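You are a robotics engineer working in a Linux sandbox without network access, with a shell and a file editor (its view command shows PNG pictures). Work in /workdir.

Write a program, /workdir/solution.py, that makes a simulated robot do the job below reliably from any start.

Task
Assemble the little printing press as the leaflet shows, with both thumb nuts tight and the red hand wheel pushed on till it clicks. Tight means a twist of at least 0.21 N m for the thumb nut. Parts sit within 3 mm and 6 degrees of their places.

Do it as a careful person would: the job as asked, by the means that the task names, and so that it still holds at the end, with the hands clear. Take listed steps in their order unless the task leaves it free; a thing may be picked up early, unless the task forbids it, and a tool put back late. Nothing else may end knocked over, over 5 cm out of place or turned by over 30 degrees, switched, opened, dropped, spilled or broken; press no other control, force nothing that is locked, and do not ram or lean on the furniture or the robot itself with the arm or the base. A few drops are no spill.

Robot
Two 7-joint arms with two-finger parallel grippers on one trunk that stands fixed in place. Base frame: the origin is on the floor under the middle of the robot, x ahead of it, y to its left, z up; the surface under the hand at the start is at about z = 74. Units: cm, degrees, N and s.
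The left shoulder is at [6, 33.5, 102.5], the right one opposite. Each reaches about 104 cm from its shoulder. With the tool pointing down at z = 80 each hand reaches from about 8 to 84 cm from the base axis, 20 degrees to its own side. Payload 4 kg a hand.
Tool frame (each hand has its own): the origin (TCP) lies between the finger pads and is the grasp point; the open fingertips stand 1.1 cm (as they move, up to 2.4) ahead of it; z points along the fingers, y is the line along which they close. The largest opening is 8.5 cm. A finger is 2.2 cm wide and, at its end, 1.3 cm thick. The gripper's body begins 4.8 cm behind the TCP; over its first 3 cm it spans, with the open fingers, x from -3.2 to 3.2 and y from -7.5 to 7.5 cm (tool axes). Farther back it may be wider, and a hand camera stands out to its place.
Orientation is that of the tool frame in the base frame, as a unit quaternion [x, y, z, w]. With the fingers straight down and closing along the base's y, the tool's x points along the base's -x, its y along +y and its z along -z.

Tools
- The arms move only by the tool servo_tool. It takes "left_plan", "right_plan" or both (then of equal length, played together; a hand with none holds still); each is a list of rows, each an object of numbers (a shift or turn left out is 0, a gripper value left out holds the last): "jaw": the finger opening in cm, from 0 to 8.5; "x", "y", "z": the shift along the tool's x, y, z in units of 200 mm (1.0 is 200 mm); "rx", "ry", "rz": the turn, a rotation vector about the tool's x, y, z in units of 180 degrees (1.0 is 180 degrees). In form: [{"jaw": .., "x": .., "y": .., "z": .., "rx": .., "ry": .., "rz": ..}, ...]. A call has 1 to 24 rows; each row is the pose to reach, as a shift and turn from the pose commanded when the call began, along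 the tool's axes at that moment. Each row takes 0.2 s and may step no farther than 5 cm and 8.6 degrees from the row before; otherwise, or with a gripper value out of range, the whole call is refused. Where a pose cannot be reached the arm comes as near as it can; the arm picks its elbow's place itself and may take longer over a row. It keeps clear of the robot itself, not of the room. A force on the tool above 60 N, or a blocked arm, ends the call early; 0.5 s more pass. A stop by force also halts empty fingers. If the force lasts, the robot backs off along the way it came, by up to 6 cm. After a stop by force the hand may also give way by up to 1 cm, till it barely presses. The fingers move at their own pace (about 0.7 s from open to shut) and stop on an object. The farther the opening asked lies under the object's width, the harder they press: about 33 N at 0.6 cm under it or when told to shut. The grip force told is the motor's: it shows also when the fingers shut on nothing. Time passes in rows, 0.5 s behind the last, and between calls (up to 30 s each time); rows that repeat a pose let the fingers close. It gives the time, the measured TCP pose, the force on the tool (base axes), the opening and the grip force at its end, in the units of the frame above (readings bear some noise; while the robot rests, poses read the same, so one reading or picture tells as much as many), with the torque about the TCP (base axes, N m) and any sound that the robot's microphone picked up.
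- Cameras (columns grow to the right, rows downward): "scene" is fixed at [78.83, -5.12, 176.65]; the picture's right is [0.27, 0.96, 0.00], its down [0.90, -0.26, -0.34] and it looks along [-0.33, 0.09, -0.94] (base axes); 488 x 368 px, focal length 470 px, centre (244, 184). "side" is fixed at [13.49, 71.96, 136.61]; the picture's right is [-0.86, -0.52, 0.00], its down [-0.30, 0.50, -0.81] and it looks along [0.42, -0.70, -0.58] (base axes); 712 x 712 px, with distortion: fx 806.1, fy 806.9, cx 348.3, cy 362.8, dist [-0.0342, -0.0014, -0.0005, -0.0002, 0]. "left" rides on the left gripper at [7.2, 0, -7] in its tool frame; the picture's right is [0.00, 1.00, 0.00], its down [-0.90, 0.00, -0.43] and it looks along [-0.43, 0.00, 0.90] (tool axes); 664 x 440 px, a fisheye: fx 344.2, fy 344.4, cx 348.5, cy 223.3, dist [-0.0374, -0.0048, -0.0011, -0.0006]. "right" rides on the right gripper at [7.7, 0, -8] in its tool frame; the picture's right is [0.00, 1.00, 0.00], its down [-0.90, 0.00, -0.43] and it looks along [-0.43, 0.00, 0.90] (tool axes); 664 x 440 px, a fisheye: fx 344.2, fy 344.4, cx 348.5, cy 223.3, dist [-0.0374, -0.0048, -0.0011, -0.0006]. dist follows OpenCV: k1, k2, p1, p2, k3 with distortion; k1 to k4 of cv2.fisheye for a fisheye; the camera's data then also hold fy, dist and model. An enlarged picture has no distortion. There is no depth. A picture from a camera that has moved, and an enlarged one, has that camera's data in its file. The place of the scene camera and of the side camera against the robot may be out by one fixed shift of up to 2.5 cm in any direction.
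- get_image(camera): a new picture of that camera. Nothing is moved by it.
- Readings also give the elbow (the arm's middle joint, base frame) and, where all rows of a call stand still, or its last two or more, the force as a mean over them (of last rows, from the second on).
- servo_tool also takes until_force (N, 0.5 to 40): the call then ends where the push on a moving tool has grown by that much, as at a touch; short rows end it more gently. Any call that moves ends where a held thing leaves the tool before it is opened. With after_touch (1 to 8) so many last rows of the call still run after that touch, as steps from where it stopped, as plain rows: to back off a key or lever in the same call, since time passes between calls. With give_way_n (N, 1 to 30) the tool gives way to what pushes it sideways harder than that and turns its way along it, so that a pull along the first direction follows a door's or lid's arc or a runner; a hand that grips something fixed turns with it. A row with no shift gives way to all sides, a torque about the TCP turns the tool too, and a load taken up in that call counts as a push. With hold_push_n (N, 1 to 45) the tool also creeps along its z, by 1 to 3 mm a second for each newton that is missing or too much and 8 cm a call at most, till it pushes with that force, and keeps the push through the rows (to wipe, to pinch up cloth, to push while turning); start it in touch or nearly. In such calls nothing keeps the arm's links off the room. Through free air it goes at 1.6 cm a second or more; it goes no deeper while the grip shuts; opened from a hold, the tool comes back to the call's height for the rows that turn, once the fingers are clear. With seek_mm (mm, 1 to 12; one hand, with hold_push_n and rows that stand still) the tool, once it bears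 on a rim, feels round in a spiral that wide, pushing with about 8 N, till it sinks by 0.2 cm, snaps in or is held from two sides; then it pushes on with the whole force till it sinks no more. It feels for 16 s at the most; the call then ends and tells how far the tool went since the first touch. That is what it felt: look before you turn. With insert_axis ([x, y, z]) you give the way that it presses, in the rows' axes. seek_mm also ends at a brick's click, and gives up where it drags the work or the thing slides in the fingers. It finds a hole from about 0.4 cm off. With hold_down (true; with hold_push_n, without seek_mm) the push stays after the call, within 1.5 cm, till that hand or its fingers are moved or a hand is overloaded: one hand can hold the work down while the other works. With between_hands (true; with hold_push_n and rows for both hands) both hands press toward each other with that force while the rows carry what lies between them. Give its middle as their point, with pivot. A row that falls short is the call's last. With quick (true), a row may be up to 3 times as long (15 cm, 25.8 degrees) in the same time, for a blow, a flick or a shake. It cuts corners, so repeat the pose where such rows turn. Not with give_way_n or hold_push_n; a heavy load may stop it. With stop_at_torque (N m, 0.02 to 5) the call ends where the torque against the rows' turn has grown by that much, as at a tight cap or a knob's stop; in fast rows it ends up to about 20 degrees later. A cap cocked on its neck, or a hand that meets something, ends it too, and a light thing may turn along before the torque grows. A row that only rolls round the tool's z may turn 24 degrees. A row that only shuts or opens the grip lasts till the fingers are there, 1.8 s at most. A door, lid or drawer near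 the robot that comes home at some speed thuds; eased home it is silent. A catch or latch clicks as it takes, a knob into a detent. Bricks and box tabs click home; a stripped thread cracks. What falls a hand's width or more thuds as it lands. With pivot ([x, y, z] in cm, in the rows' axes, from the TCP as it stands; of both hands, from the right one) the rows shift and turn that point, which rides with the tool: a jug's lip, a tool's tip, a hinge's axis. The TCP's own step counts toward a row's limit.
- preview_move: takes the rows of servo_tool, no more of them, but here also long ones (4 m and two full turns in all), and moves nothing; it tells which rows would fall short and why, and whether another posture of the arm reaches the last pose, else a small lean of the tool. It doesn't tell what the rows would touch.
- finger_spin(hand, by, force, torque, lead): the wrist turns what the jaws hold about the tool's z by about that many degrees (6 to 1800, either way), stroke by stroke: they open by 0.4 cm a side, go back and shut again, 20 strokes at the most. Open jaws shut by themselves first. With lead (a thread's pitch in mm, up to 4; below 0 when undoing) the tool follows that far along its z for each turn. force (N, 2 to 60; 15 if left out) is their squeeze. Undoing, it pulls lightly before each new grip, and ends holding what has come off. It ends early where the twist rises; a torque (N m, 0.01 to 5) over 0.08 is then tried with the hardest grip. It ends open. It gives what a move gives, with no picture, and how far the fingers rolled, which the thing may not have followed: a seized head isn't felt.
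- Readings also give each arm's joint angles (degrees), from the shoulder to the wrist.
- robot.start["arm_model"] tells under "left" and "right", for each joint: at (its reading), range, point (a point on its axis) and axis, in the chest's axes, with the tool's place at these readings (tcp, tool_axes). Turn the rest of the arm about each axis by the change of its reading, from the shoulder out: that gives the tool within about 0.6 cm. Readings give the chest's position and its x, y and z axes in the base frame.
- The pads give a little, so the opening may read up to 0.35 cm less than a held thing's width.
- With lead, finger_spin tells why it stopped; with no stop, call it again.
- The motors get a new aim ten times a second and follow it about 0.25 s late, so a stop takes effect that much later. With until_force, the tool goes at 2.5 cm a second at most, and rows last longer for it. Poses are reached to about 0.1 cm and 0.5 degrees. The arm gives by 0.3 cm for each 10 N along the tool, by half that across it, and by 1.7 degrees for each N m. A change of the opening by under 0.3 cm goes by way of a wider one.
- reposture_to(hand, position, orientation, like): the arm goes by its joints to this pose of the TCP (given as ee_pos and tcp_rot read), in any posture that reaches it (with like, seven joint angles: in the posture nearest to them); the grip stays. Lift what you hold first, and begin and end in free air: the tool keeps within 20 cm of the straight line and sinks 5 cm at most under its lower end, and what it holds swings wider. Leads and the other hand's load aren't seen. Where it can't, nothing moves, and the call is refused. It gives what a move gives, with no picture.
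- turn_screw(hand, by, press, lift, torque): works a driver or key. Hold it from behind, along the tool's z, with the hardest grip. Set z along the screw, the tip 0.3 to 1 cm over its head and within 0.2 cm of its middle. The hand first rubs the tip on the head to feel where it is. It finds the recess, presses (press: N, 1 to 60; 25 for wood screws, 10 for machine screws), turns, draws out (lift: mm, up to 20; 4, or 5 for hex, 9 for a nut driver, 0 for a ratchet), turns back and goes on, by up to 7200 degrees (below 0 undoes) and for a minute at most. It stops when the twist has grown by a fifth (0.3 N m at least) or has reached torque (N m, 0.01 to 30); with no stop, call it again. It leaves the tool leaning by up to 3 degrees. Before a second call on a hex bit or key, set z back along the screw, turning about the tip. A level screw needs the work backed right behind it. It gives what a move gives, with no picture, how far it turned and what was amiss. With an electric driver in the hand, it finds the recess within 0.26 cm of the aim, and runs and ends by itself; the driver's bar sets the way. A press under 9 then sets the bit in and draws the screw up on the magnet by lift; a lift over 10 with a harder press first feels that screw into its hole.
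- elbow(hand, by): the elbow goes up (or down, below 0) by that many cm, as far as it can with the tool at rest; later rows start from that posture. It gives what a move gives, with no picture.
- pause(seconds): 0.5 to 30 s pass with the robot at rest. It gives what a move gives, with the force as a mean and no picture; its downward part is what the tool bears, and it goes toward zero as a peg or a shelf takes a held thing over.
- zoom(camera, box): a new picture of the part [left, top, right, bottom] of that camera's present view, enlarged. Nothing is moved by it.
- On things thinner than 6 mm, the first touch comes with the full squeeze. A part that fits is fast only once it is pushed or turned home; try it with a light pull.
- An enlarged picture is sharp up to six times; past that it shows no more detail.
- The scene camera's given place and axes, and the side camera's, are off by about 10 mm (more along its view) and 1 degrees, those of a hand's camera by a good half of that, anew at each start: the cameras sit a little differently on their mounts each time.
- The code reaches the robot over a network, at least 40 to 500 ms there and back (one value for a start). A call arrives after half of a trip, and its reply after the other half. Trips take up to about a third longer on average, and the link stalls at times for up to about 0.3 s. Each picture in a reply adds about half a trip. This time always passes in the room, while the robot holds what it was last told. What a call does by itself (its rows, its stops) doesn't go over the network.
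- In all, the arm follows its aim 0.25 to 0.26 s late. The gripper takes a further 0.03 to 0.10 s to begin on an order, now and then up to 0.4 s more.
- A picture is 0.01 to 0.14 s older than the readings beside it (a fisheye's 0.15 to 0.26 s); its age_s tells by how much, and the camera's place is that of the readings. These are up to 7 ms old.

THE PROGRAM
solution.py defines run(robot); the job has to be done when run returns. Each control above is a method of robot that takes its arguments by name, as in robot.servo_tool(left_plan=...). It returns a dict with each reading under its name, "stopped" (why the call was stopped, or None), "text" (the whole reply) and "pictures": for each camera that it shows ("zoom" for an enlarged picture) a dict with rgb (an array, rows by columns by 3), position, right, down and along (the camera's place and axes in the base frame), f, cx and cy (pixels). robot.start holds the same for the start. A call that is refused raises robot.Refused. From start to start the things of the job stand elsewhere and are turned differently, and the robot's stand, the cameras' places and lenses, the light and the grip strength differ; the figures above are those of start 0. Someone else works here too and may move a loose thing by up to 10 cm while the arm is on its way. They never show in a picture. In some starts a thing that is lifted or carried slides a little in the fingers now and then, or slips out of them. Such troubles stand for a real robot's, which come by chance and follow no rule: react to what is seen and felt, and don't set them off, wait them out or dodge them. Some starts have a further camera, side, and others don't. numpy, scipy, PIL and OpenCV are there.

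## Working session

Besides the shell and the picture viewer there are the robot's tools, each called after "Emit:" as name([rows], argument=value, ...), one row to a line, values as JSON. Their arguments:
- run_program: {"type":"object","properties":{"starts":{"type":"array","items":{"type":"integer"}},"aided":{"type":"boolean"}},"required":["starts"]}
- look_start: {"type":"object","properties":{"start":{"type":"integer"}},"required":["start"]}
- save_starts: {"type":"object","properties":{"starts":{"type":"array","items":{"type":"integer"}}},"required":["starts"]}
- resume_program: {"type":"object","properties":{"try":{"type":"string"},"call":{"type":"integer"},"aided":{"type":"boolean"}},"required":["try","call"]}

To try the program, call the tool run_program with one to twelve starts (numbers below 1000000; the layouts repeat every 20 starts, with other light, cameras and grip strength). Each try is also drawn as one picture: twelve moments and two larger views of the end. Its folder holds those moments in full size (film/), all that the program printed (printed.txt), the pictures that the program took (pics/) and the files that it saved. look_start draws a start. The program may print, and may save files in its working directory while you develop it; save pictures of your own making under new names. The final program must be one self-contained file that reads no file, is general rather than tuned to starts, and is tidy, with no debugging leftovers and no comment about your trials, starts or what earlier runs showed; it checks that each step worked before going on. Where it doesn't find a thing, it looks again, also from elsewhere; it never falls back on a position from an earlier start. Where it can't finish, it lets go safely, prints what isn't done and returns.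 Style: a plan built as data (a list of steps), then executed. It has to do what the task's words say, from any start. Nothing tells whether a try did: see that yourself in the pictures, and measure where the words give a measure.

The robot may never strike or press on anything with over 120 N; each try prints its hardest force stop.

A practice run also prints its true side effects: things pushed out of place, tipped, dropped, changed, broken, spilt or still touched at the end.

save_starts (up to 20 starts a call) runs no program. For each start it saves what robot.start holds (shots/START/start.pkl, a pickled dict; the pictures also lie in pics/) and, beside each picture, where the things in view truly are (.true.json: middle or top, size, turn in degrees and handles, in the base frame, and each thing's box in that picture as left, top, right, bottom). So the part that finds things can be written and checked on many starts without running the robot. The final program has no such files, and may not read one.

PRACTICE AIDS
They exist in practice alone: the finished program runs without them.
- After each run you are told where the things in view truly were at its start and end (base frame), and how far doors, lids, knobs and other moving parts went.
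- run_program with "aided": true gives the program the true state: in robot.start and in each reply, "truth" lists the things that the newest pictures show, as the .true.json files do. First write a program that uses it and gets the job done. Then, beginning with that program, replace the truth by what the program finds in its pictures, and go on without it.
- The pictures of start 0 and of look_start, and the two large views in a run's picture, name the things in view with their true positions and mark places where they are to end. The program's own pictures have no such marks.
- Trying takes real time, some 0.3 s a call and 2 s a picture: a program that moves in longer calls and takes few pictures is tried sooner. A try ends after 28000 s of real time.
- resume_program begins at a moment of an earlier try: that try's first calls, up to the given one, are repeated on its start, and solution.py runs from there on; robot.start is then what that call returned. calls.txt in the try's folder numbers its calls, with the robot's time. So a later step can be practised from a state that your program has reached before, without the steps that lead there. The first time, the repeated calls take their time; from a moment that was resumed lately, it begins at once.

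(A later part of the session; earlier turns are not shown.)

```bash
cd /workdir; cat $(ls -d runs/* | tail -1)/printed.txt | cut -c1-220 | head -130
```

```text
shut       404.2 right [45.07, -40.01, 77.07] F [ 0.5  0.5 -0.9] T [-0.01 -0.02  0.  ] gap 2.91 32.2  
[-0.02281335  0.08049542  0.05675399]
[  34.5   30.2   -5.2   80.8    2.9   68.9 -145.7]
above      418.5 right [46.02, -1.96, 90.6] F [ 0.1  0.  -0.1] T [-0.04  0.04 -0.02] gap 2.88 32.9  
stopped: stopped in row 20 (right hand): the force on the tool changed by as much as was asked; the commanded pose now lies on the row's line, as far along as the tool got
touch      423.7 right [46.01, -1.94, 89.22] F [-0.3  0.6 -0.4] T [-0.02 -0.02  0.  ] gap 2.8 33.2 stopped in row 20 (right hand): the force on the tool changed by as much as was asked; the commanded pose now lies on the
[ 0.00386679  0.03802655 -0.79499403]
roll-30    427.1 right [46.0, -1.96, 89.2] F [ 1.   0.4 -1.9] T [ 0.11  0.02 -0.01] gap 2.75 33.2  
    [  73.7   84.1  117.6   89.2  -83.9  117.3 -175.3]
roll197    433.3 right [46.11, -2.02, 89.16] F [-0.7  0.3  0.1] T [ 0.01 -0.02  0.  ] gap 3.99 0.1  
    [  1.1  63.3 -83.1  85.9  62.9  85.5  21.6]
shut       434.8 right [46.02, -2.0, 89.21] F [-2.6 -0.3  0.4] T [-0.04  0.03 -0.01] gap 2.94 32.6  
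roll-197   440.4 right [45.99, -1.97, 89.11] F [ 0.2 -0.2 -0.3] T [0.02 0.02 0.01] gap 2.94 32.4  
    [  73.7   84.   117.2   89.4  -84.   117.2 -175.5]
roll196    447.1 right [45.94, -2.05, 89.08] F [ 0.3 -0.8 -0.8] T [-0.02  0.04  0.01] gap 4.09 0.0  
    [  1.1  63.8 -83.8  86.4  63.6  86.   21. ]
shut       448.4 right [45.99, -1.96, 89.17] F [3.1 1.7 1. ] T [ 0.04 -0.05 -0.02] gap 2.97 32.7  
roll-196   453.8 right [45.98, -1.98, 89.04] F [2.4 1.8 1.5] T [-0.04 -0.08 -0.02] gap 2.97 32.6  
    [  74.3   82.8  115.3   89.6  -82.6  115.2 -175.2]
roll196    461.4 right [45.95, -2.02, 88.92] F [-0.4 -0.2  0.8] T [-0.02  0.01  0.  ] gap 4.03 0.1  
    [  1.1  64.4 -84.4  86.4  64.2  86.4  20.6]
shut       463.0 right [45.98, -2.01, 88.94] F [ 0.6  0.2 -0.1] T [ 0.02 -0.04 -0.03] gap 2.73 32.4  
roll-196   468.5 right [45.99, -1.98, 88.86] F [3.4 0.9 0.5] T [-0.01 -0.02  0.03] gap 2.73 33.1  
    [  74.6   82.9  115.1   89.9  -82.6  114.8 -175.3]
roll196    476.1 right [45.93, -1.99, 88.86] F [-1.2  0.2  0.2] T [-0.01 -0.04 -0.01] gap 4.01 0.1  
    [  1.1  65.2 -85.2  86.1  64.6  87.2  20.7]
shut       477.4 right [45.98, -1.98, 88.91] F [2.5 0.9 1.1] T [-0.01 -0.04  0.03] gap 2.97 32.8  
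roll-196   483.7 right [45.98, -1.96, 88.79] F [-2.3  0.1  0.1] T [ 0.01  0.02 -0.04] gap 2.97 32.3  
    [  74.    84.   116.6   89.7  -83.8  116.5 -175. ]
roll196    490.5 right [45.91, -2.02, 88.71] F [ 0.7 -0.3  1. ] T [ 0.01  0.04 -0.02] gap 4.02 0.1  
    [  1.2  64.2 -83.7  86.4  63.8  85.9  21. ]
shut       491.9 right [45.96, -2.0, 88.71] F [ 2.6  0.5 -0.1] T [ 0.02 -0.05  0.02] gap 2.98 33.0  
roll-196   497.3 right [45.99, -1.98, 88.62] F [ 4.7 -0.2  0.2] T [-0.09 -0.06  0.01] gap 2.98 32.6  
    [  74.6   83.3  115.3   90.   -82.9  114.9 -175.4]
roll196    504.9 right [46.0, -2.01, 88.64] F [ 0.2  0.8 -0.3] T [0.03 0.01 0.  ] gap 4.07 0.1  
    [  1.1  64.8 -84.3  86.2  64.2  86.3  20.7]
shut       506.3 right [45.98, -2.02, 88.68] F [-1.1 -0.3  1. ] T [-0.02  0.04  0.03] gap 2.79 32.5  
roll-197   511.7 right [45.99, -1.98, 88.58] F [3.  2.2 0. ] T [-0.05  0.04  0.  ] gap 2.75 32.6  
    [  74.6   83.   114.8   90.1  -82.7  114.5 -175.4]
roll196    519.2 right [46.0, -1.97, 88.57] F [ 0.3 -0.2 -0.4] T [-0.03 -0.01 -0.02] gap 4.0 0.1  
    [  1.2  65.1 -84.7  86.6  65.   86.6  20.2]
shut       520.5 right [45.99, -1.99, 88.6] F [ 0.3 -0.4  3.2] T [-0.03  0.06  0.01] gap 2.97 33.4  
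roll-179   525.5 right [45.99, -1.96, 88.48] F [ 0.  -1.1  0.8] T [ 0.05  0.   -0.04] gap 2.94 33.1 stopped in row 20 (right hand): the torque grew by the amount asked; the commanded pose is now the measured one [('stopp
    [  77.9   68.    94.7   90.   -68.3   94.4 -158.5]
t: 527.3
right_ee_pos: [45.98, -1.96, 88.48]
right_tcp_rot: [-0.07, 0.998, 0.002, 0.001]
right_ft_force: [0.6, 0.6, 0.7]
right_mean force: [0.89, 0.1, 0.09]
right_torque: [-0.18, 0.05, 0.16]
right_finger_gap: 2.87
right_grip_force: 32.5
roll-2     528.6 right [45.98, -1.96, 88.48] F [ 0.7 -0.5  0.6] T [-0.2   0.06  0.33] gap 2.87 32.5  
    [  78.    68.1   94.8   89.9  -68.2   94.4 -159.9]
   p       530.0 right [45.98, -1.96, 88.48] F [ 0.9  0.  -1. ] T [-0.14 -0.01  0.31] gap 2.87 33.2  
roll-2     532.1 right [45.99, -1.96, 88.48] F [-0.5  3.5 -3.6] T [-0.12  0.03  0.32] gap 2.87 32.5  
    [  77.9   68.2   94.9   89.9  -68.3   94.6 -162. ]
   p       533.5 right [45.99, -1.96, 88.48] F [-1.5  3.  -0.9] T [-0.04  0.05  0.1 ] gap 2.87 32.8  
roll-2     534.8 right [45.99, -1.96, 88.48] F [-0.8 -0.3 -0.2] T [ 0.05 -0.06  0.35] gap 2.87 32.5  
    [  77.8   68.3   94.9   89.7  -68.3   94.8 -163.7]
   p       536.2 right [45.99, -1.96, 88.48] F [-0.6 -0.3 -0.4] T [ 0.13 -0.08  0.16] gap 2.87 32.6  
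roll-2     537.5 right [45.99, -1.97, 88.48] F [ 1.3  1.9 -0.5] T [ 0.04 -0.04  0.45] gap 2.87 33.2  
    [  77.8   68.4   95.1   89.8  -68.4   94.9 -165.6]
   p       538.8 right [45.99, -1.97, 88.48] F [ 1.2  1.5 -0.1] T [ 0.23 -0.14  0.12] gap 2.87 32.5  
roll-1     540.1 right [45.97, -1.98, 88.48] F [ 0.3  2.6 -0.2] T [0.01 0.03 0.37] gap 2.9 32.9  
    [  77.9   68.4   95.2   90.   -68.6   94.9 -167.2]
   p       541.6 right [45.97, -1.98, 88.48] F [-0.2  3.1  0.5] T [ 0.2  -0.12  0.11] gap 2.9 32.6  
roll-2     543.0 right [45.96, -1.98, 88.49] F [0.9 0.4 0.8] T [ 0.04 -0.04  0.49] gap 2.9 32.4  
    [  77.9   68.5   95.4   90.1  -68.7   95.  -169.1]
   p       544.4 right [45.96, -1.98, 88.49] F [-0.2 -0.3  0.3] T [ 0.09 -0.04  0.17] gap 2.9 33.0  
roll-2     545.6 right [45.95, -1.98, 88.5] F [-0.6 -0.4 -1.5] T [-0.04  0.02  0.39] gap 2.9 33.1  
    [  77.9   68.6   95.6   90.   -68.8   95.2 -171.3]
   p       547.0 right [45.96, -1.98, 88.5] F [-0.2 -0.7 -4.4] T [-0.02  0.04  0.32] gap 2.97 32.9  
roll-2     548.4 right [45.99, -1.98, 88.51] F [-2.4 -0.5 -2.1] T [0.02 0.01 0.36] gap 2.97 32.9  
    [  77.8   68.7   95.6   89.9  -68.9   95.4 -173.2]
   p       549.8 right [45.99, -1.98, 88.51] F [-2.  -0.3 -3.1] T [ 0.19 -0.05  0.19] gap 2.97 33.1  
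open       551.9 right [46.04, -2.0, 88.56] F [ 0.6 -1.  -0.2] T [ 0.   -0.01 -0.03] gap 4.05 0.0  
UNREACHABLE right [46.04 -2.   96.56] -2.5873161421772295 [  77.   62.  100.   82.  -63.  102. -178.]
wheel_pre [ 43.67 -24.99  84.02] [ 7.646 -0.137 -8.066] [ 51.2  37.2  57.4 116.5 -41.8  49.4  30. ] [ 0.  0.  0.  0. -0. -0. -0.]
shut       575.6 right [43.73, -24.99, 79.14] F [ 0.4 -0.2 -0.9] T [ 0.   -0.01 -0.01] gap 5.8 32.9  
wheel_held [ 43.73 -24.86  83.14] [ 7.67  -0.148 -8.05 ] [ 49.8  37.9  55.6 116.9 -43.1  48.3  31. ] [-0. -0. -1.  0.  0. -0. -1.]
front      589.8 right [39.3, -0.06, 83.4] F [ 0.8 -0.4 -0.9] T [0.01 0.01 0.02] gap 5.8 33.3  
wheel_over [ 3.93e+01 -7.00e-02  8.34e+01] [ 7.647 -0.153 -8.06 ] [ 79.2  47.   57.8 100.7 -46.2  59.5  -4.3] [-0. -0. -0.  0. -0. -0. -0.]
wheel_oth [50.28 20.34 98.3 ] [ 7.244 -0.094 -6.975] [  5.4  25.5  16.7  97.1 -43.2  71.8 -61. ] [-0.  0.  0.  0.  0.  0.  0.]
stopped: stopped in row 13 (right hand): the force on the tool changed by as much as was asked; the commanded pose now lies on the row's line, as far along as the tool got
6 [0.16 0.04 0.04]
t: 603.6
right_ee_pos: [42.18, 0.04, 83.42]
right_tcp_rot: [1.0, -0.002, -0.001, -0.001]
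right_ft_force: [-0.2, 0.2, 0.5]
right_torque: [-0.02, -0.05, -0.09]
right_finger_gap: 5.8
right_grip_force: 32.4
heard: snap
stopped in row 13 (right hand): the force on the tool changed by as much as was asked; the commanded pose now lies on the row's line, as far along as the tool got
wheel_oth6 [50.27 20.34 98.3 ] [ 7.244 -0.094 -6.975] [  5.4  25.5  16.7  97.1 -43.2  71.8 -61. ] [-0.  0.  0.  0.  0.  0.  0.]
10 [0.18 0.03 0.03]
t: 607.9
right_ee_pos: [42.2, 0.03, 83.41]
right_tcp_rot: [1.0, 0.0, -0.002, 0.0]
right_ft_force: [-8.2, -2.8, 3.9]
right_torque: [-0.05, -0.07, -0.36]
right_finger_gap: 5.8
right_grip_force: 33.3
wheel_oth10 [50.25 20.34 98.31] [ 7.244 -0.094 -6.975] [  5.4  25.5  16.7  97.1 -43.2  71.8 -61. ] [-0.  0.  0.  0.  0.  0.  0.]
14 [ 0.21  0.04 -0.01]
t: 612.3
right_ee_pos: [42.23, 0.04, 83.37]
right_tcp_rot: [1.0, 0.001, -0.002, 0.001]
right_ft_force: [-10.1, -1.1, 4.5]
right_torque: [-0.04, 0.0, -0.35]
right_finger_gap: 5.8
right_grip_force: 33.0
wheel_oth14 [50.25 20.34 98.32] [ 7.248 -0.113 -6.957] [  5.4  25.5  16.7  97.1 -43.2  71.8 -61. ] [-0.  0.  0.  0.  0.  0.  0.]
18 [2.50000000e-01 3.00000000e-02 1.42108547e-14]
t: 616.4
right_ee_pos: [42.27, 0.03, 83.38]
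right_tcp_rot: [1.0, 0.001, -0.002, 0.0]
right_ft_force: [-12.9, -2.5, 4.4]
right_torque: [-0.03, 0.14, -0.4]
right_finger_gap: 5.79
right_grip_force: 32.3
wheel_oth18 [50.24 20.34 98.32] [ 7.236 -0.094 -6.97 ] [  5.4  25.5  16.7  97.1 -43.2  71.8 -61. ] [-0.  0.  0.  0.  0.  0.  0.]
22 [ 0.27  0.04 -0.02]
t: 620.5
right_ee_pos: [42.29, 0.04, 83.36]
right_tcp_rot: [1.0, 0.001, -0.002, -0.001]
right_ft_force: [-17.0, -0.5, 4.0]
right_torque: [0.0, 0.16, -0.43]
right_finger_gap: 5.8
```

```bash
cd /workdir; ls; ls dev runs; wc -l dev/*.py; cat dev/lib1.py
```

```text
dev
pics
runs
shots
solution.py
start0
dev:
exp1.py
exp2.py
exp3.py
expb.py
fitframe.py
fitparts.py
lib0.py
lib1.py
mont.py
shapefit.py
vis.py

runs:
002_start0
003_start0
004_start8
005_start0
006_start0
007_start0
008_start0
009_start0
   48 dev/exp1.py
   23 dev/exp2.py
   36 dev/exp3.py
   35 dev/expb.py
   19 dev/fitframe.py
   48 dev/fitparts.py
   67 dev/lib0.py
  127 dev/lib1.py
   10 dev/mont.py
   42 dev/shapefit.py
  103 dev/vis.py
  558 total
import numpy as np, cv2, pickle, time
from scipy.spatial.transform import Rotation as Rot
def Rz(d): return Rot.from_euler('z',d,degrees=True)
def Ry(d): return Rot.from_euler('y',d,degrees=True)
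def Rx(d): return Rot.from_euler('x',d,degrees=True)
DOWN=Rot.from_quat([0,1,0,0])
def rodr(v): return cv2.Rodrigues(np.asarray(v,float))[0]
class Kin:
    def __init__(s,start,hand):
        m=start['arm_model'][hand]
        C=np.array(start['chest axes']).T; c=np.array(start['chest position'])
        s.at=np.array(m['at']); s.lo,s.hi=np.array(m['range']).T
        s.pt=np.array(m['point'])@C.T+c; s.ax=np.array(m['axis'])@C.T; s.ax/=np.linalg.norm(s.ax,axis=1)[:,None]
        s.tcp=C@m['tcp']+c; s.R=Rot.from_matrix(C@np.array(m['tool_axes']).T).as_matrix()
    def fk(s,q):
        R=np.eye(3); t=np.zeros(3); P=[];A=[]
        for i in range(7):
            P.append(R@s.pt[i]+t); A.append(R@s.ax[i])
            r=rodr(s.ax[i]*np.radians(q[i]-s.at[i]))
            t=t+R@(s.pt[i]-r@s.pt[i]); R=R@r
        p=R@s.tcp+t; P=np.array(P);A=np.array(A)
        J=np.vstack([np.cross(A,p-P).T/30,A.T])
        return p,R@s.R,J,P
    def ik(s,q,p,R,it=8):
        q=np.array(q,float)
        for _ in range(it):
            a,B,J,P=s.fk(q)
            e=np.r_[(p-a)/30,Rot.from_matrix(R@B.T).as_rotvec()]
            if np.abs(e).max()<1e-4: break
            q+=np.degrees(J.T@np.linalg.solve(J@J.T+1e-4*np.eye(6),e))
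        return q,np.abs(e).max()
class Arm:
    def __init__(s,robot,name,st):
        s.r=robot; s.n=name; s.st=st; s.kin=Kin(st['first'],name)
    @property
    def last(s): return s.st['last']
    @property
    def p(s): return np.array(s.last[s.n+'_ee_pos'],float)
    @property
    def R(s): return Rot.from_quat(s.last[s.n+'_tcp_rot'])
    @property
    def q(s): return np.array(s.last[s.n+'_joint angles'],float)
    @property
    def F(s): return np.array(s.last[s.n+'_ft_force'],float)
    @property
    def T(s): return np.array(s.last[s.n+'_torque'],float)
    @property
    def gap(s): return s.last[s.n+'_finger_gap']
    def path(s,p,R,way,step,turn):
        D=R*s.R.inv(); qd=D.as_quat(); yaw=np.degrees(2*np.arctan2(qd[2],qd[3])); yaw=(yaw+180)%360-180
        sw=(Rz(-yaw)*D).as_rotvec()
        if way: yaw-=360*np.sign(yaw)
        n=max(1,int(np.ceil(max(np.linalg.norm(p-s.p)/step,np.hypot(yaw,np.degrees(np.linalg.norm(sw)))/turn))))
        return [(s.p+(p-s.p)*f,Rz(yaw*f)*Rot.from_rotvec(sw*f)*s.R) for f in np.arange(1,n+1)/n]
    def sim(s,path):
        q=s.q; worst=999
        for p,R in path:
            q,e=s.kin.ik(q,p,R.as_matrix())
            worst=min(worst,np.minimum(q-s.kin.lo,s.kin.hi-q).min(),999 if e<2e-3 else -100)
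        return worst,q
    def call(s,name,**kw):
        r=getattr(s.r,name)(**kw)
        if 't' in r: s.st['last']=r
        return r
    def rows(s,path,jaw=None):
        out=[]; Ri=s.R.inv()
        for p,R in path:
            d=Ri.apply(p-s.p)/20; rv=(Ri*R).as_rotvec()/np.pi
            row=dict(zip(('x','y','z','rx','ry','rz'),map(float,np.r_[d,rv])))
            if jaw is not None: row['jaw']=float(jaw)
            out.append(row)
        return out
    def go(s,p=None,R=None,jaw=None,step=4.,turn=7.5,hold=0,force=False,**kw):
        p=s.p if p is None else np.array(p,float); R=s.R if R is None else R
        path=s.path(p,R,0,step,turn); w,q=s.sim(path)
        if w<8:
            p2=s.path(p,R,1,step,turn); w2,q2=s.sim(p2)
            if w2>w+3: path,w,q=p2,w2,q2
        if w<0 and not force:
            print('UNREACHABLE',s.n,p,w,np.round(q)); return None
        while path:
            part,path=path[:20],path[20:]
            rows=s.rows(part,jaw)
            if not path: rows+=[rows[-1]]*hold
            r=s.call('servo_tool',**{s.n+'_plan':rows},**kw)
            if r['stopped']: print('stopped:',r['stopped']); break
        s.pred=q
        return r
    def jaw(s,w):
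        return s.call('servo_tool',**{s.n+'_plan':[{'jaw':float(w)}]})
def arms(robot,first=None):
    st={'first':first or robot.start,'last':robot.start}
    return Arm(robot,'left',st),Arm(robot,'right',st)
def save(name,pic):
    cv2.imwrite(name+'.png',pic['rgb'][:,:,::-1]); pickle.dump(pic,open(name+'.pkl','wb'))
def project(pic,P):
    P=np.atleast_2d(P)-pic['position']
    X=P@pic['right']; Y=P@pic['down']; Z=P@pic['along']
    if pic.get('model')=='fisheye':
        r=np.hypot(X,Y); th=np.arctan2(r,Z); k=pic['dist']
        td=th*(1+k[0]*th**2+k[1]*th**4+k[2]*th**6+k[3]*th**8); s=td/np.maximum(r,1e-9)
        return np.c_[pic['cx']+pic['f']*X*s,pic['cy']+pic['fy']*Y*s]
    x=X/Z;y=Y/Z
    if pic.get('model')=='radial':
        k1,k2,p1,p2,k3=pic['dist']; r2=x*x+y*y; g=1+k1*r2+k2*r2**2+k3*r2**3
        x,y=x*g+2*p1*x*y+p2*(r2+2*x*x),y*g+p1*(r2+2*y*y)+2*p2*x*y
    return np.c_[pic['cx']+pic['f']*x,pic['cy']+pic.get('fy',pic['f'])*y]
def zoom_at(robot,pic,cam,P,half):
    u,v=project(pic,np.array(P,float))[0]
    H,W=pic['rgb'].shape[:2]
    u=np.clip(u,half,W-half); v=np.clip(v,half,H-half)
    return robot.zoom(camera=cam,box=[int(x) for x in (u-half,v-half,u+half,v+half)])['pictures']['zoom']
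def look_pose(target,dist,yaw,pitch,aim=0):
    """pitch: lean of the line of sight from straight down; aim: how far above the picture's middle the target is"""
    R=Rz(yaw)*Ry(25.5-pitch-aim)*DOWN
    al=(Rz(yaw)*Ry(-pitch)).apply([0,0,-1])
    cam=np.array(target,float)-al*dist
    return cam-R.apply([7.7,0,-8]),R
def snap(robot,A,name,targets=(),full=True):
    r=A.call('pause',seconds=0.5)
    pic=robot.get_image(camera=A.n)['pictures'][A.n]
    rd={k:v for k,v in r.items() if k not in('pictures','text')}
    pic['rd']=rd; pic['hand']=A.n
    save(name,pic)
    for k,(P,half) in enumerate(targets):
        q=zoom_at(robot,pic,A.n,P,half); q['rd']=rd; q['hand']=A.n; save(f'{name}_z{k}',q)
    print(name,A.p,np.round(A.R.inv().apply(pic['position']-A.p),3),A.q,np.round(A.q-A.pred))
```

```bash
cd /workdir; cat dev/vis.py dev/shapefit.py dev/fitframe.py dev/fitparts.py
```

```text
import numpy as np, cv2
from scipy.spatial import ConvexHull
from scipy.spatial.transform import Rotation as Rot

def pose(p=(0,0,0),yaw=0.0,R=None):
    T=np.eye(4); T[:3,3]=p
    T[:3,:3]=Rot.from_euler('z',yaw,degrees=True).as_matrix() if R is None else R
    return T
def twist(v):
    return pose(v[:3],R=cv2.Rodrigues(np.asarray(v[3:],float))[0])
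def apply(T,P): return np.asarray(P,float)@T[:3,:3].T+T[:3,3]
inv=np.linalg.inv
def box(x0,x1,y0,y1,z0,z1): return np.array([(x,y,z) for x in (x0,x1) for y in (y0,y1) for z in (z0,z1)],float)
def prism_x(outline,x0,x1): return np.array([(x,y,z) for x in (x0,x1) for y,z in outline],float)
def lathe(profile,axis=2,at=(0,0,0),n=36,phase=0.):
    a=(np.arange(n)+phase)*2*np.pi/n
    P=np.vstack([np.c_[r*np.cos(a),r*np.sin(a),np.full(n,h)] for h,r in profile])
    return np.roll(P,axis+1,axis=1)+at
class Shape:
    def __init__(s,pieces,marks=(),spacing=0.2):
        s.pieces=pieces; s.planes=[]; rows=[]
        for k,V in enumerate(pieces):
            h=ConvexHull(V); eq=h.equations
            s.planes.append(eq[np.unique(np.round(eq,5),axis=0,return_index=True)[1]])
            for i,(tri,nb) in enumerate(zip(h.simplices,h.neighbors)):
                for c,j in enumerate(nb):
                    if j>i and eq[i,:3]@eq[j,:3]<0.9999:
                        a,b=V[np.delete(tri,c)]
                        rows+=s._edge(a,b,eq[i,:3],eq[j,:3],k,spacing)
        E=np.array(rows); keep=np.ones(len(E),bool)
        for k,pl in enumerate(s.planes):
            for u,v in ((6,9),(9,6)):
                Q=E[:,:3]+0.02*E[:,u:u+3]-0.004*E[:,v:v+3]
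                keep&=~(((Q@pl[:,:3].T+pl[:,3]).max(1)<0)&(E[:,12]!=k))
        rows=list(E[keep])
        for loop,normal in marks:
            for a,b in zip(loop,np.roll(loop,-1,0)): rows+=s._edge(a,b,normal,normal,-1,spacing)
        E=np.array(rows)
        s.P,s.t,s.n1,s.n2,s.piece=E[:,:3],E[:,3:6],E[:,6:9],E[:,9:12],E[:,12].astype(int)
        s.sharp=((s.n1*s.n2).sum(1)<0.6)|(s.piece<0)
    @staticmethod
    def _edge(a,b,n1,n2,k,spacing):
        L=np.linalg.norm(b-a); n=max(1,round(L/spacing))
        return [np.r_[a+(b-a)*(i+.5)/n,(b-a)/L,n1,n2,k] for i in range(n)]
    def hides(s,eye,P,margin=-0.012):
        D=eye-P; hit=np.zeros(len(P),bool)
        for pl in s.planes:
            d0=P@pl[:,:3].T+pl[:,3]-margin; dd=D@pl[:,:3].T
            with np.errstate(divide='ignore',invalid='ignore'): t=-d0/dd
            lo=np.where(dd<0,t,0).max(1); hi=np.where(dd>0,t,1).min(1)
            hit|=np.maximum(lo,0)<np.minimum(hi,1)
        return hit
    def seen(s,eye):
        D=eye-s.P; D/=np.linalg.norm(D,axis=1)[:,None]
        a,b=(D*s.n1).sum(1),(D*s.n2).sum(1)
        outline=a*b<0
        i=np.flatnonzero(outline|(s.sharp&(a>0)&(b>0)))
        i=i[~s.hides(eye,s.P[i])]
        return i,outline[i]
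class View:
    def __init__(s,pic):
        s.pic=pic; s.rgb=pic['rgb']; s.h,s.w=s.rgb.shape[:2]; s.f=pic['f']
        s.given=pose(pic['position'],R=Rot.from_matrix(np.c_[pic['right'],pic['down'],pic['along']]).as_matrix())
        s.T=s.given; s.img=cv2.GaussianBlur(np.sqrt(s.rgb.astype(np.float32)/255+0.02),(0,0),0.8)
    def lens(s,C):
        p=s.pic; X,Y,Z=C.T
        if p.get('model')=='fisheye':
            r=np.maximum(np.hypot(X,Y),1e-9); th=np.arctan2(r,Z); k=p['dist']
            g=th*(1+k[0]*th**2+k[1]*th**4+k[2]*th**6+k[3]*th**8)/r
        else: g=1/np.maximum(Z,1e-3)
        return np.c_[p['cx']-.5+p['f']*X*g,p['cy']-.5+p.get('fy',p['f'])*Y*g]
    def project(s,P): return s.lens(apply(inv(s.T),np.atleast_2d(P)))
    def sample(s,uv,img=None):
        uv=uv.astype(np.float32)
        return cv2.remap(s.img if img is None else img,uv[...,0],uv[...,1],cv2.INTER_LINEAR,borderMode=cv2.BORDER_REPLICATE)
    def edges(s,uv,nrm,reach):
        d=np.arange(-np.ceil(reach)-2,np.ceil(reach)+2.1,0.5); tan=nrm[:,::-1]*[1,-1]
        prof=sum(s.sample(uv[:,None]+d[None,:,None]*nrm[:,None]+k*tan[:,None]) for k in (-1.5,0,1.5))/3
        g=np.linalg.norm(prof[:,2:]-prof[:,:-2],axis=2); d=d[1:-1]
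        peak=(g[:,1:-1]>=g[:,2:])&(g[:,1:-1]>g[:,:-2])
        score=peak*np.minimum(g[:,1:-1],0.1+0.2*g[:,1:-1])*np.exp(-0.7*(d[1:-1]/reach)**2)
        j=score.argmax(1)+1; i=np.arange(len(uv)); a,b,c=g[i,j-1],g[i,j],g[i,j+1]
        off=d[j]+0.25*(a-c)/np.minimum(a-2*b+c,-1e-6)
        return off,np.where(score.max(1)>0,b,0)
def match(view,shape,T,reach,blockers=()):
    eye=view.T[:3,3]
    i,outline=shape.seen(apply(inv(T),eye))
    W=apply(T,shape.P[i]); uv=view.project(W)
    ok=(uv>6).all(1)&(uv<[view.w-7,view.h-7]).all(1)
    for b,B in blockers: ok&=~b.hides(apply(inv(B),eye),apply(inv(B),W),0.0)
    i,uv,W,outline=i[ok],uv[ok],W[ok],outline[ok]
    tan=view.project(W+0.01*shape.t[i]@T[:3,:3].T)-uv
    nrm=tan[:,::-1]*[1,-1]/np.maximum(np.linalg.norm(tan,axis=1),1e-9)[:,None]
    px=view.f/np.linalg.norm(W-eye,axis=1).mean()
    off,g=view.edges(uv,nrm,max(1.5,reach*px))
    return dict(i=i,uv=uv,nrm=nrm,off=off,g=g,px=px,outline=outline)
def draw(view,shape,T,blockers=(),scale=1,img=None):
    img=cv2.resize(view.rgb[:,:,::-1],None,fx=scale,fy=scale,interpolation=cv2.INTER_CUBIC) if img is None else img
    m=match(view,shape,T,0.05,blockers)
    for (u,v),o,g in zip(m['uv'],m['off'],m['g']):
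        good=abs(o)/m['px']<0.03 and g>0.01
        cv2.circle(img,(int((u+.5)*scale*16-8),int((v+.5)*scale*16-8)),14,(255,255,0) if good else (255,0,255),-1,cv2.LINE_AA,4)
    return img
import sys,pickle,glob; sys.path.insert(0,'/workdir/dev')
from vis import *
from scipy.spatial import cKDTree
def load(fs): return [View(pickle.load(open(f,'rb'))) for f in fs]
def fitall(build,par,free,T,views,X,reaches,fitX=True,poseW=None,verbose=True,blockers=None,prior=0.3):
    par=dict(par); hands=sorted({v.pic['hand'] for v in views})
    poseW=np.full(6,1e-3) if poseW is None else np.array(poseW,float)
    p0=dict(par)
    for reach in reaches:
        S=build(par); D=[]
        for k in free:
            S2=build({**par,k:par[k]+0.002}); j=cKDTree(np.c_[S2.P,np.abs(S2.t)*.3]).query(np.c_[S.P,np.abs(S.t)*.3])[1]
            d=S2.P[j]-S.P; d-=S.t*(d*S.t).sum(1)[:,None]; d[np.linalg.norm(d,axis=1)>0.01]=0; D.append(d)
        n=6+6*len(hands)+len(free); Js=[];rs=[];ws=[];st=[]
        for v in views:
            v.T=v.given@X[v.pic['hand']]
            m=match(v,S,T,reach,blockers(v) if blockers else ()); P=S.P[m['i']]; J=np.zeros((len(P),n)); C=inv(v.T)@T
            f=lambda Q:((v.lens(Q)-m['uv'])*m['nrm']).sum(1)/m['px']
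            for k in range(6):
                e=np.zeros(6); e[k]=1e-4
                J[:,k]=f(apply(C@twist(e),P))/1e-4
                if fitX: J[:,6+6*hands.index(v.pic['hand'])+k]=f(apply(inv(twist(e))@C,P))/1e-4
            for k,d in enumerate(D): J[:,6+6*len(hands)+k]=f(apply(C,P+d[m['i']]))/0.002
            Js.append(J); rs.append(m['off']/m['px']); ws.append(np.clip(m['g']/0.04,0,1)); st.append(np.median(np.abs(rs[-1][m['g']>0.02])))
        J=np.vstack(Js); r=np.hstack(rs); w0=np.hstack(ws); x=np.zeros(n)
        reg=np.r_[poseW,np.full(6*len(hands),1e-3),np.full(len(free),prior)]
        for it in range(6):
            w=w0/(1+((r-J@x)/(reach*0.3))**2)**(1 if it<2 else 2)
            x=np.linalg.solve(J.T@(J*w[:,None])+np.diag(reg),J.T@(w*r))
        T=T@twist(x[:6])
        for i,h in enumerate(hands): X[h]=X[h]@twist(x[6+6*i:12+6*i])
        for i,k in enumerate(free): par[k]+=x[6+6*len(hands)+i]
    for v in views: v.T=v.given@X[v.pic['hand']]
    if verbose:
        print('med',np.round(st,3)); print('T',T[:3,3].round(3),Rot.from_matrix(T[:3,:3]).as_euler('xyz',degrees=True).round(2))
        if fitX:
            for h in hands: print(h,X[h][:3,3].round(3),Rot.from_matrix(X[h][:3,:3]).as_rotvec(degrees=True).round(3))
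        print({k:round(float(par[k]),3) for k in free})
    return par,T
def sheet(ims,fn='/tmp/m.png',cols=3):
    while len(ims)%cols: ims.append(np.zeros_like(ims[0]))
    cv2.imwrite(fn,np.vstack([np.hstack(ims[i:i+cols]) for i in range(0,len(ims),cols)]))
import sys,pickle,glob; sys.path.insert(0,'/workdir/dev')
from vis import *
par=dict(bx=6,by=9.5,bz=0.8,ci=3.6,co=4.8,cb=4.2,ct=2.8,ch=9.6,sw=0.65,sn=0.43,sz=7.0,s0=1.9,cw=0.2,chh=0.3,sy0=6.1,sy1=7.1,sx=3.5,sh=3.7,lx=2.9,lh=4.1,px=4.2,py=2.0,pr=0.35,ph=12.35,dh=10.4,dr=0.35,st=0.2,ny=2.1,nx0=5.0,nx1=5.9)
def frame(p,spacing=0.25):
    globals().update(p)
    pcs=[box(-bx,bx,-by,by,0,bz)]
    for sgx in (-1,1):
        for sg in (-1,1):
            pcs.append(prism_x([(sg*sw,bz),(sg*cb,bz),(sg*ct,ch),(sg*(sw+cw),ch),(sg*sw,ch-chh)],sgx*ci,sgx*co))
            pcs.append(prism_x([(sg*sw,bz),(sg*sn,bz),(sg*sn,sz-st),(sg*sw,sz)],sgx*ci,sgx*co))
            pcs.append(box(sgx*lx,sgx*sx,sg*sy0,sg*sy1,sh,lh))
            pcs.append(lathe([(ch,pr),(ph-0.1,pr),(ph,pr-0.08)] if sg==sgx else [(ch,dr),(dh-0.15,dr),(dh,dr-0.15)],at=(sgx*px,sg*py,0),n=16))
        pcs.append(box(sgx*ci,sgx*co,-sn,sn,bz,s0))
        pcs.append(box(-sx,sx,sgx*sy0,sgx*sy1,bz,sh))
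    return Shape(pcs,[(np.array([(-nx0,-ny,bz),(-nx0,ny,bz),(-nx1,ny,bz),(-nx1,-ny,bz)]),np.array([0,0,1.]))],spacing)
if __name__=='__main__':
    S=frame(par); T=pose((50.2,0,74.6))
    ims=[draw(View(pickle.load(open(f'/workdir/runs/006_start0/{n}_z0.pkl','rb'))),S,T) for n in ('f00','f02','f05','f07','f11','g02')]
    cv2.imwrite('/tmp/m.png',np.vstack([np.hstack(ims[:3]),np.hstack(ims[3:])]))
import sys; sys.path.insert(0,'/workdir/dev')
from shapefit import *
from fitframe import frame
par,T,X=pickle.load(open('/tmp/fr.pkl','rb'))
D='/workdir/runs/006_start0/'
V=load(sorted(glob.glob(D+'g??_z0.pkl')))
X['left']=pose((0,0,-2.9)); T=pose((50.12,0,74.7))
_,T=fitall(frame,par,[],T,V,X,[.5,.5,.4,.3,.2,.1,.06,.05])
pickle.dump(X,open('/tmp/X0.pkl','wb'))
def ring(r,c,axis=2,n=20): return lathe([(0,r)],axis,c,n)
UP=np.array([0,0,1.])
def roller(p):
    globals().update(p)
    return Shape([lathe([(-bl,br-.08),(-bl+.08,br),(bl-.08,br),(bl,br-.08)],0),lathe([(-sl,sr-.1),(-sl+.1,sr),(sl-.1,sr),(sl,sr-.1)],0),lathe([(j0,jr-.15),(j0+.2,jr),(j1-.2,jr),(j1,jr-.15)],0)],spacing=.15)
def wheel(p):
    globals().update(p)
    return Shape([lathe([(-1.6,wr-wc),(-1.6+wc,wr),(w1-wc,wr),(w1,wr-wc)],0,n=48),lathe([(w1,hr),(h1,hr)],0)],[(ring(hole,(h1,0,0),0),np.array([1.,0,0]))],spacing=.15)
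def bed(p):
    globals().update(p)
    return Shape([box(-a,a,-b,b,-.55,.55)],[(np.array([(-c,y0,.55),(c,y0,.55),(c,y1,.55),(-c,y1,.55)]),UP)])
def fern(p):
    globals().update(p)
    return Shape([box(-a,a,-b,b,-c,c)],spacing=.1)
def bear(p):
    globals().update(p)
    return Shape([box(-a,-a0,-b,b,-c,c),box(a0,a,-b,b,-c,c),box(-a0,a0,-b0,b0,-c,c)],spacing=.08)
def plate(p):
    globals().update(p)
    return Shape([box(-a,a,-b,b,-.5,.5)],[(ring(hr,(i*hx,j*hy,.5)),UP) for i in(-1,1) for j in (-1,1)])
def nut(p):
    globals().update(p)
    return Shape([lathe([(z0,r),(.85,r)],n=12,phase=.5)],[(ring(hr,(0,0,.85)),UP)],spacing=.1)
ims=[]
jobs=[('steel',roller,dict(bl=2.8,br=1.4,sl=3.5,sr=.8,j0=-5,j1=5,jr=.4),pose((48.12,17,76.6)),[0,0,0,1e4,0,0]),
('rub',roller,dict(bl=2.8,br=1.4,sl=3.5,sr=.8,j0=-7.4,j1=5,jr=.6),pose((48.18,-16.9,76.8)),[0,0,0,1e4,0,0]),
('wheel',wheel,dict(wr=2.9,wc=.2,w1=-.2,hr=1.1,h1=1.6,hole=.65),pose((44.6,-24.8,77.9)),[0,0,0,1e4,0,0]),
('bed',bed,dict(a=2.8,b=8.8,c=1.9,y0=-7.7,y1=-3.5),pose((56.92,37.6,75.1),173),[0]*6),
('fern',fern,dict(a=1.8,b=2,c=.7),pose((40.82,5.7,75.3),177),[0]*6),
('bear',bear,dict(a=1.05,a0=.65,b=1,b0=.6,c=.8),pose((62.62,-2.6,75.4),-80),[0]*6),
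('plate',plate,dict(a=5.2,b=2.9,hx=4.2,hy=2,hr=.45),pose((63.68,-26.8,75.1),90),[0]*6),
('nut',nut,dict(z0=-.45,r=1.5,hr=.45),pose((45,-39.7,74.9),0),[0]*6)]
for nm,bb,p,T,w in jobs[3:]:
    print('==',nm)
    V=load(sorted(glob.glob(D+nm+'?_z0.pkl')))
    _,T=fitall(bb,p,[],T,V,X,[.3,.2,.15],False,np.array(w)+1e-2,False)
    p,T=fitall(bb,p,list(p),T,V,X,[.15,.15,.1,.1,.07,.05,.05],False,np.array(w)+1e-2,prior=.1)
    ims.append(cv2.resize(draw(V[-1],bb(p),T),(500,500),interpolation=cv2.INTER_AREA))
sheet(ims,cols=4)
```

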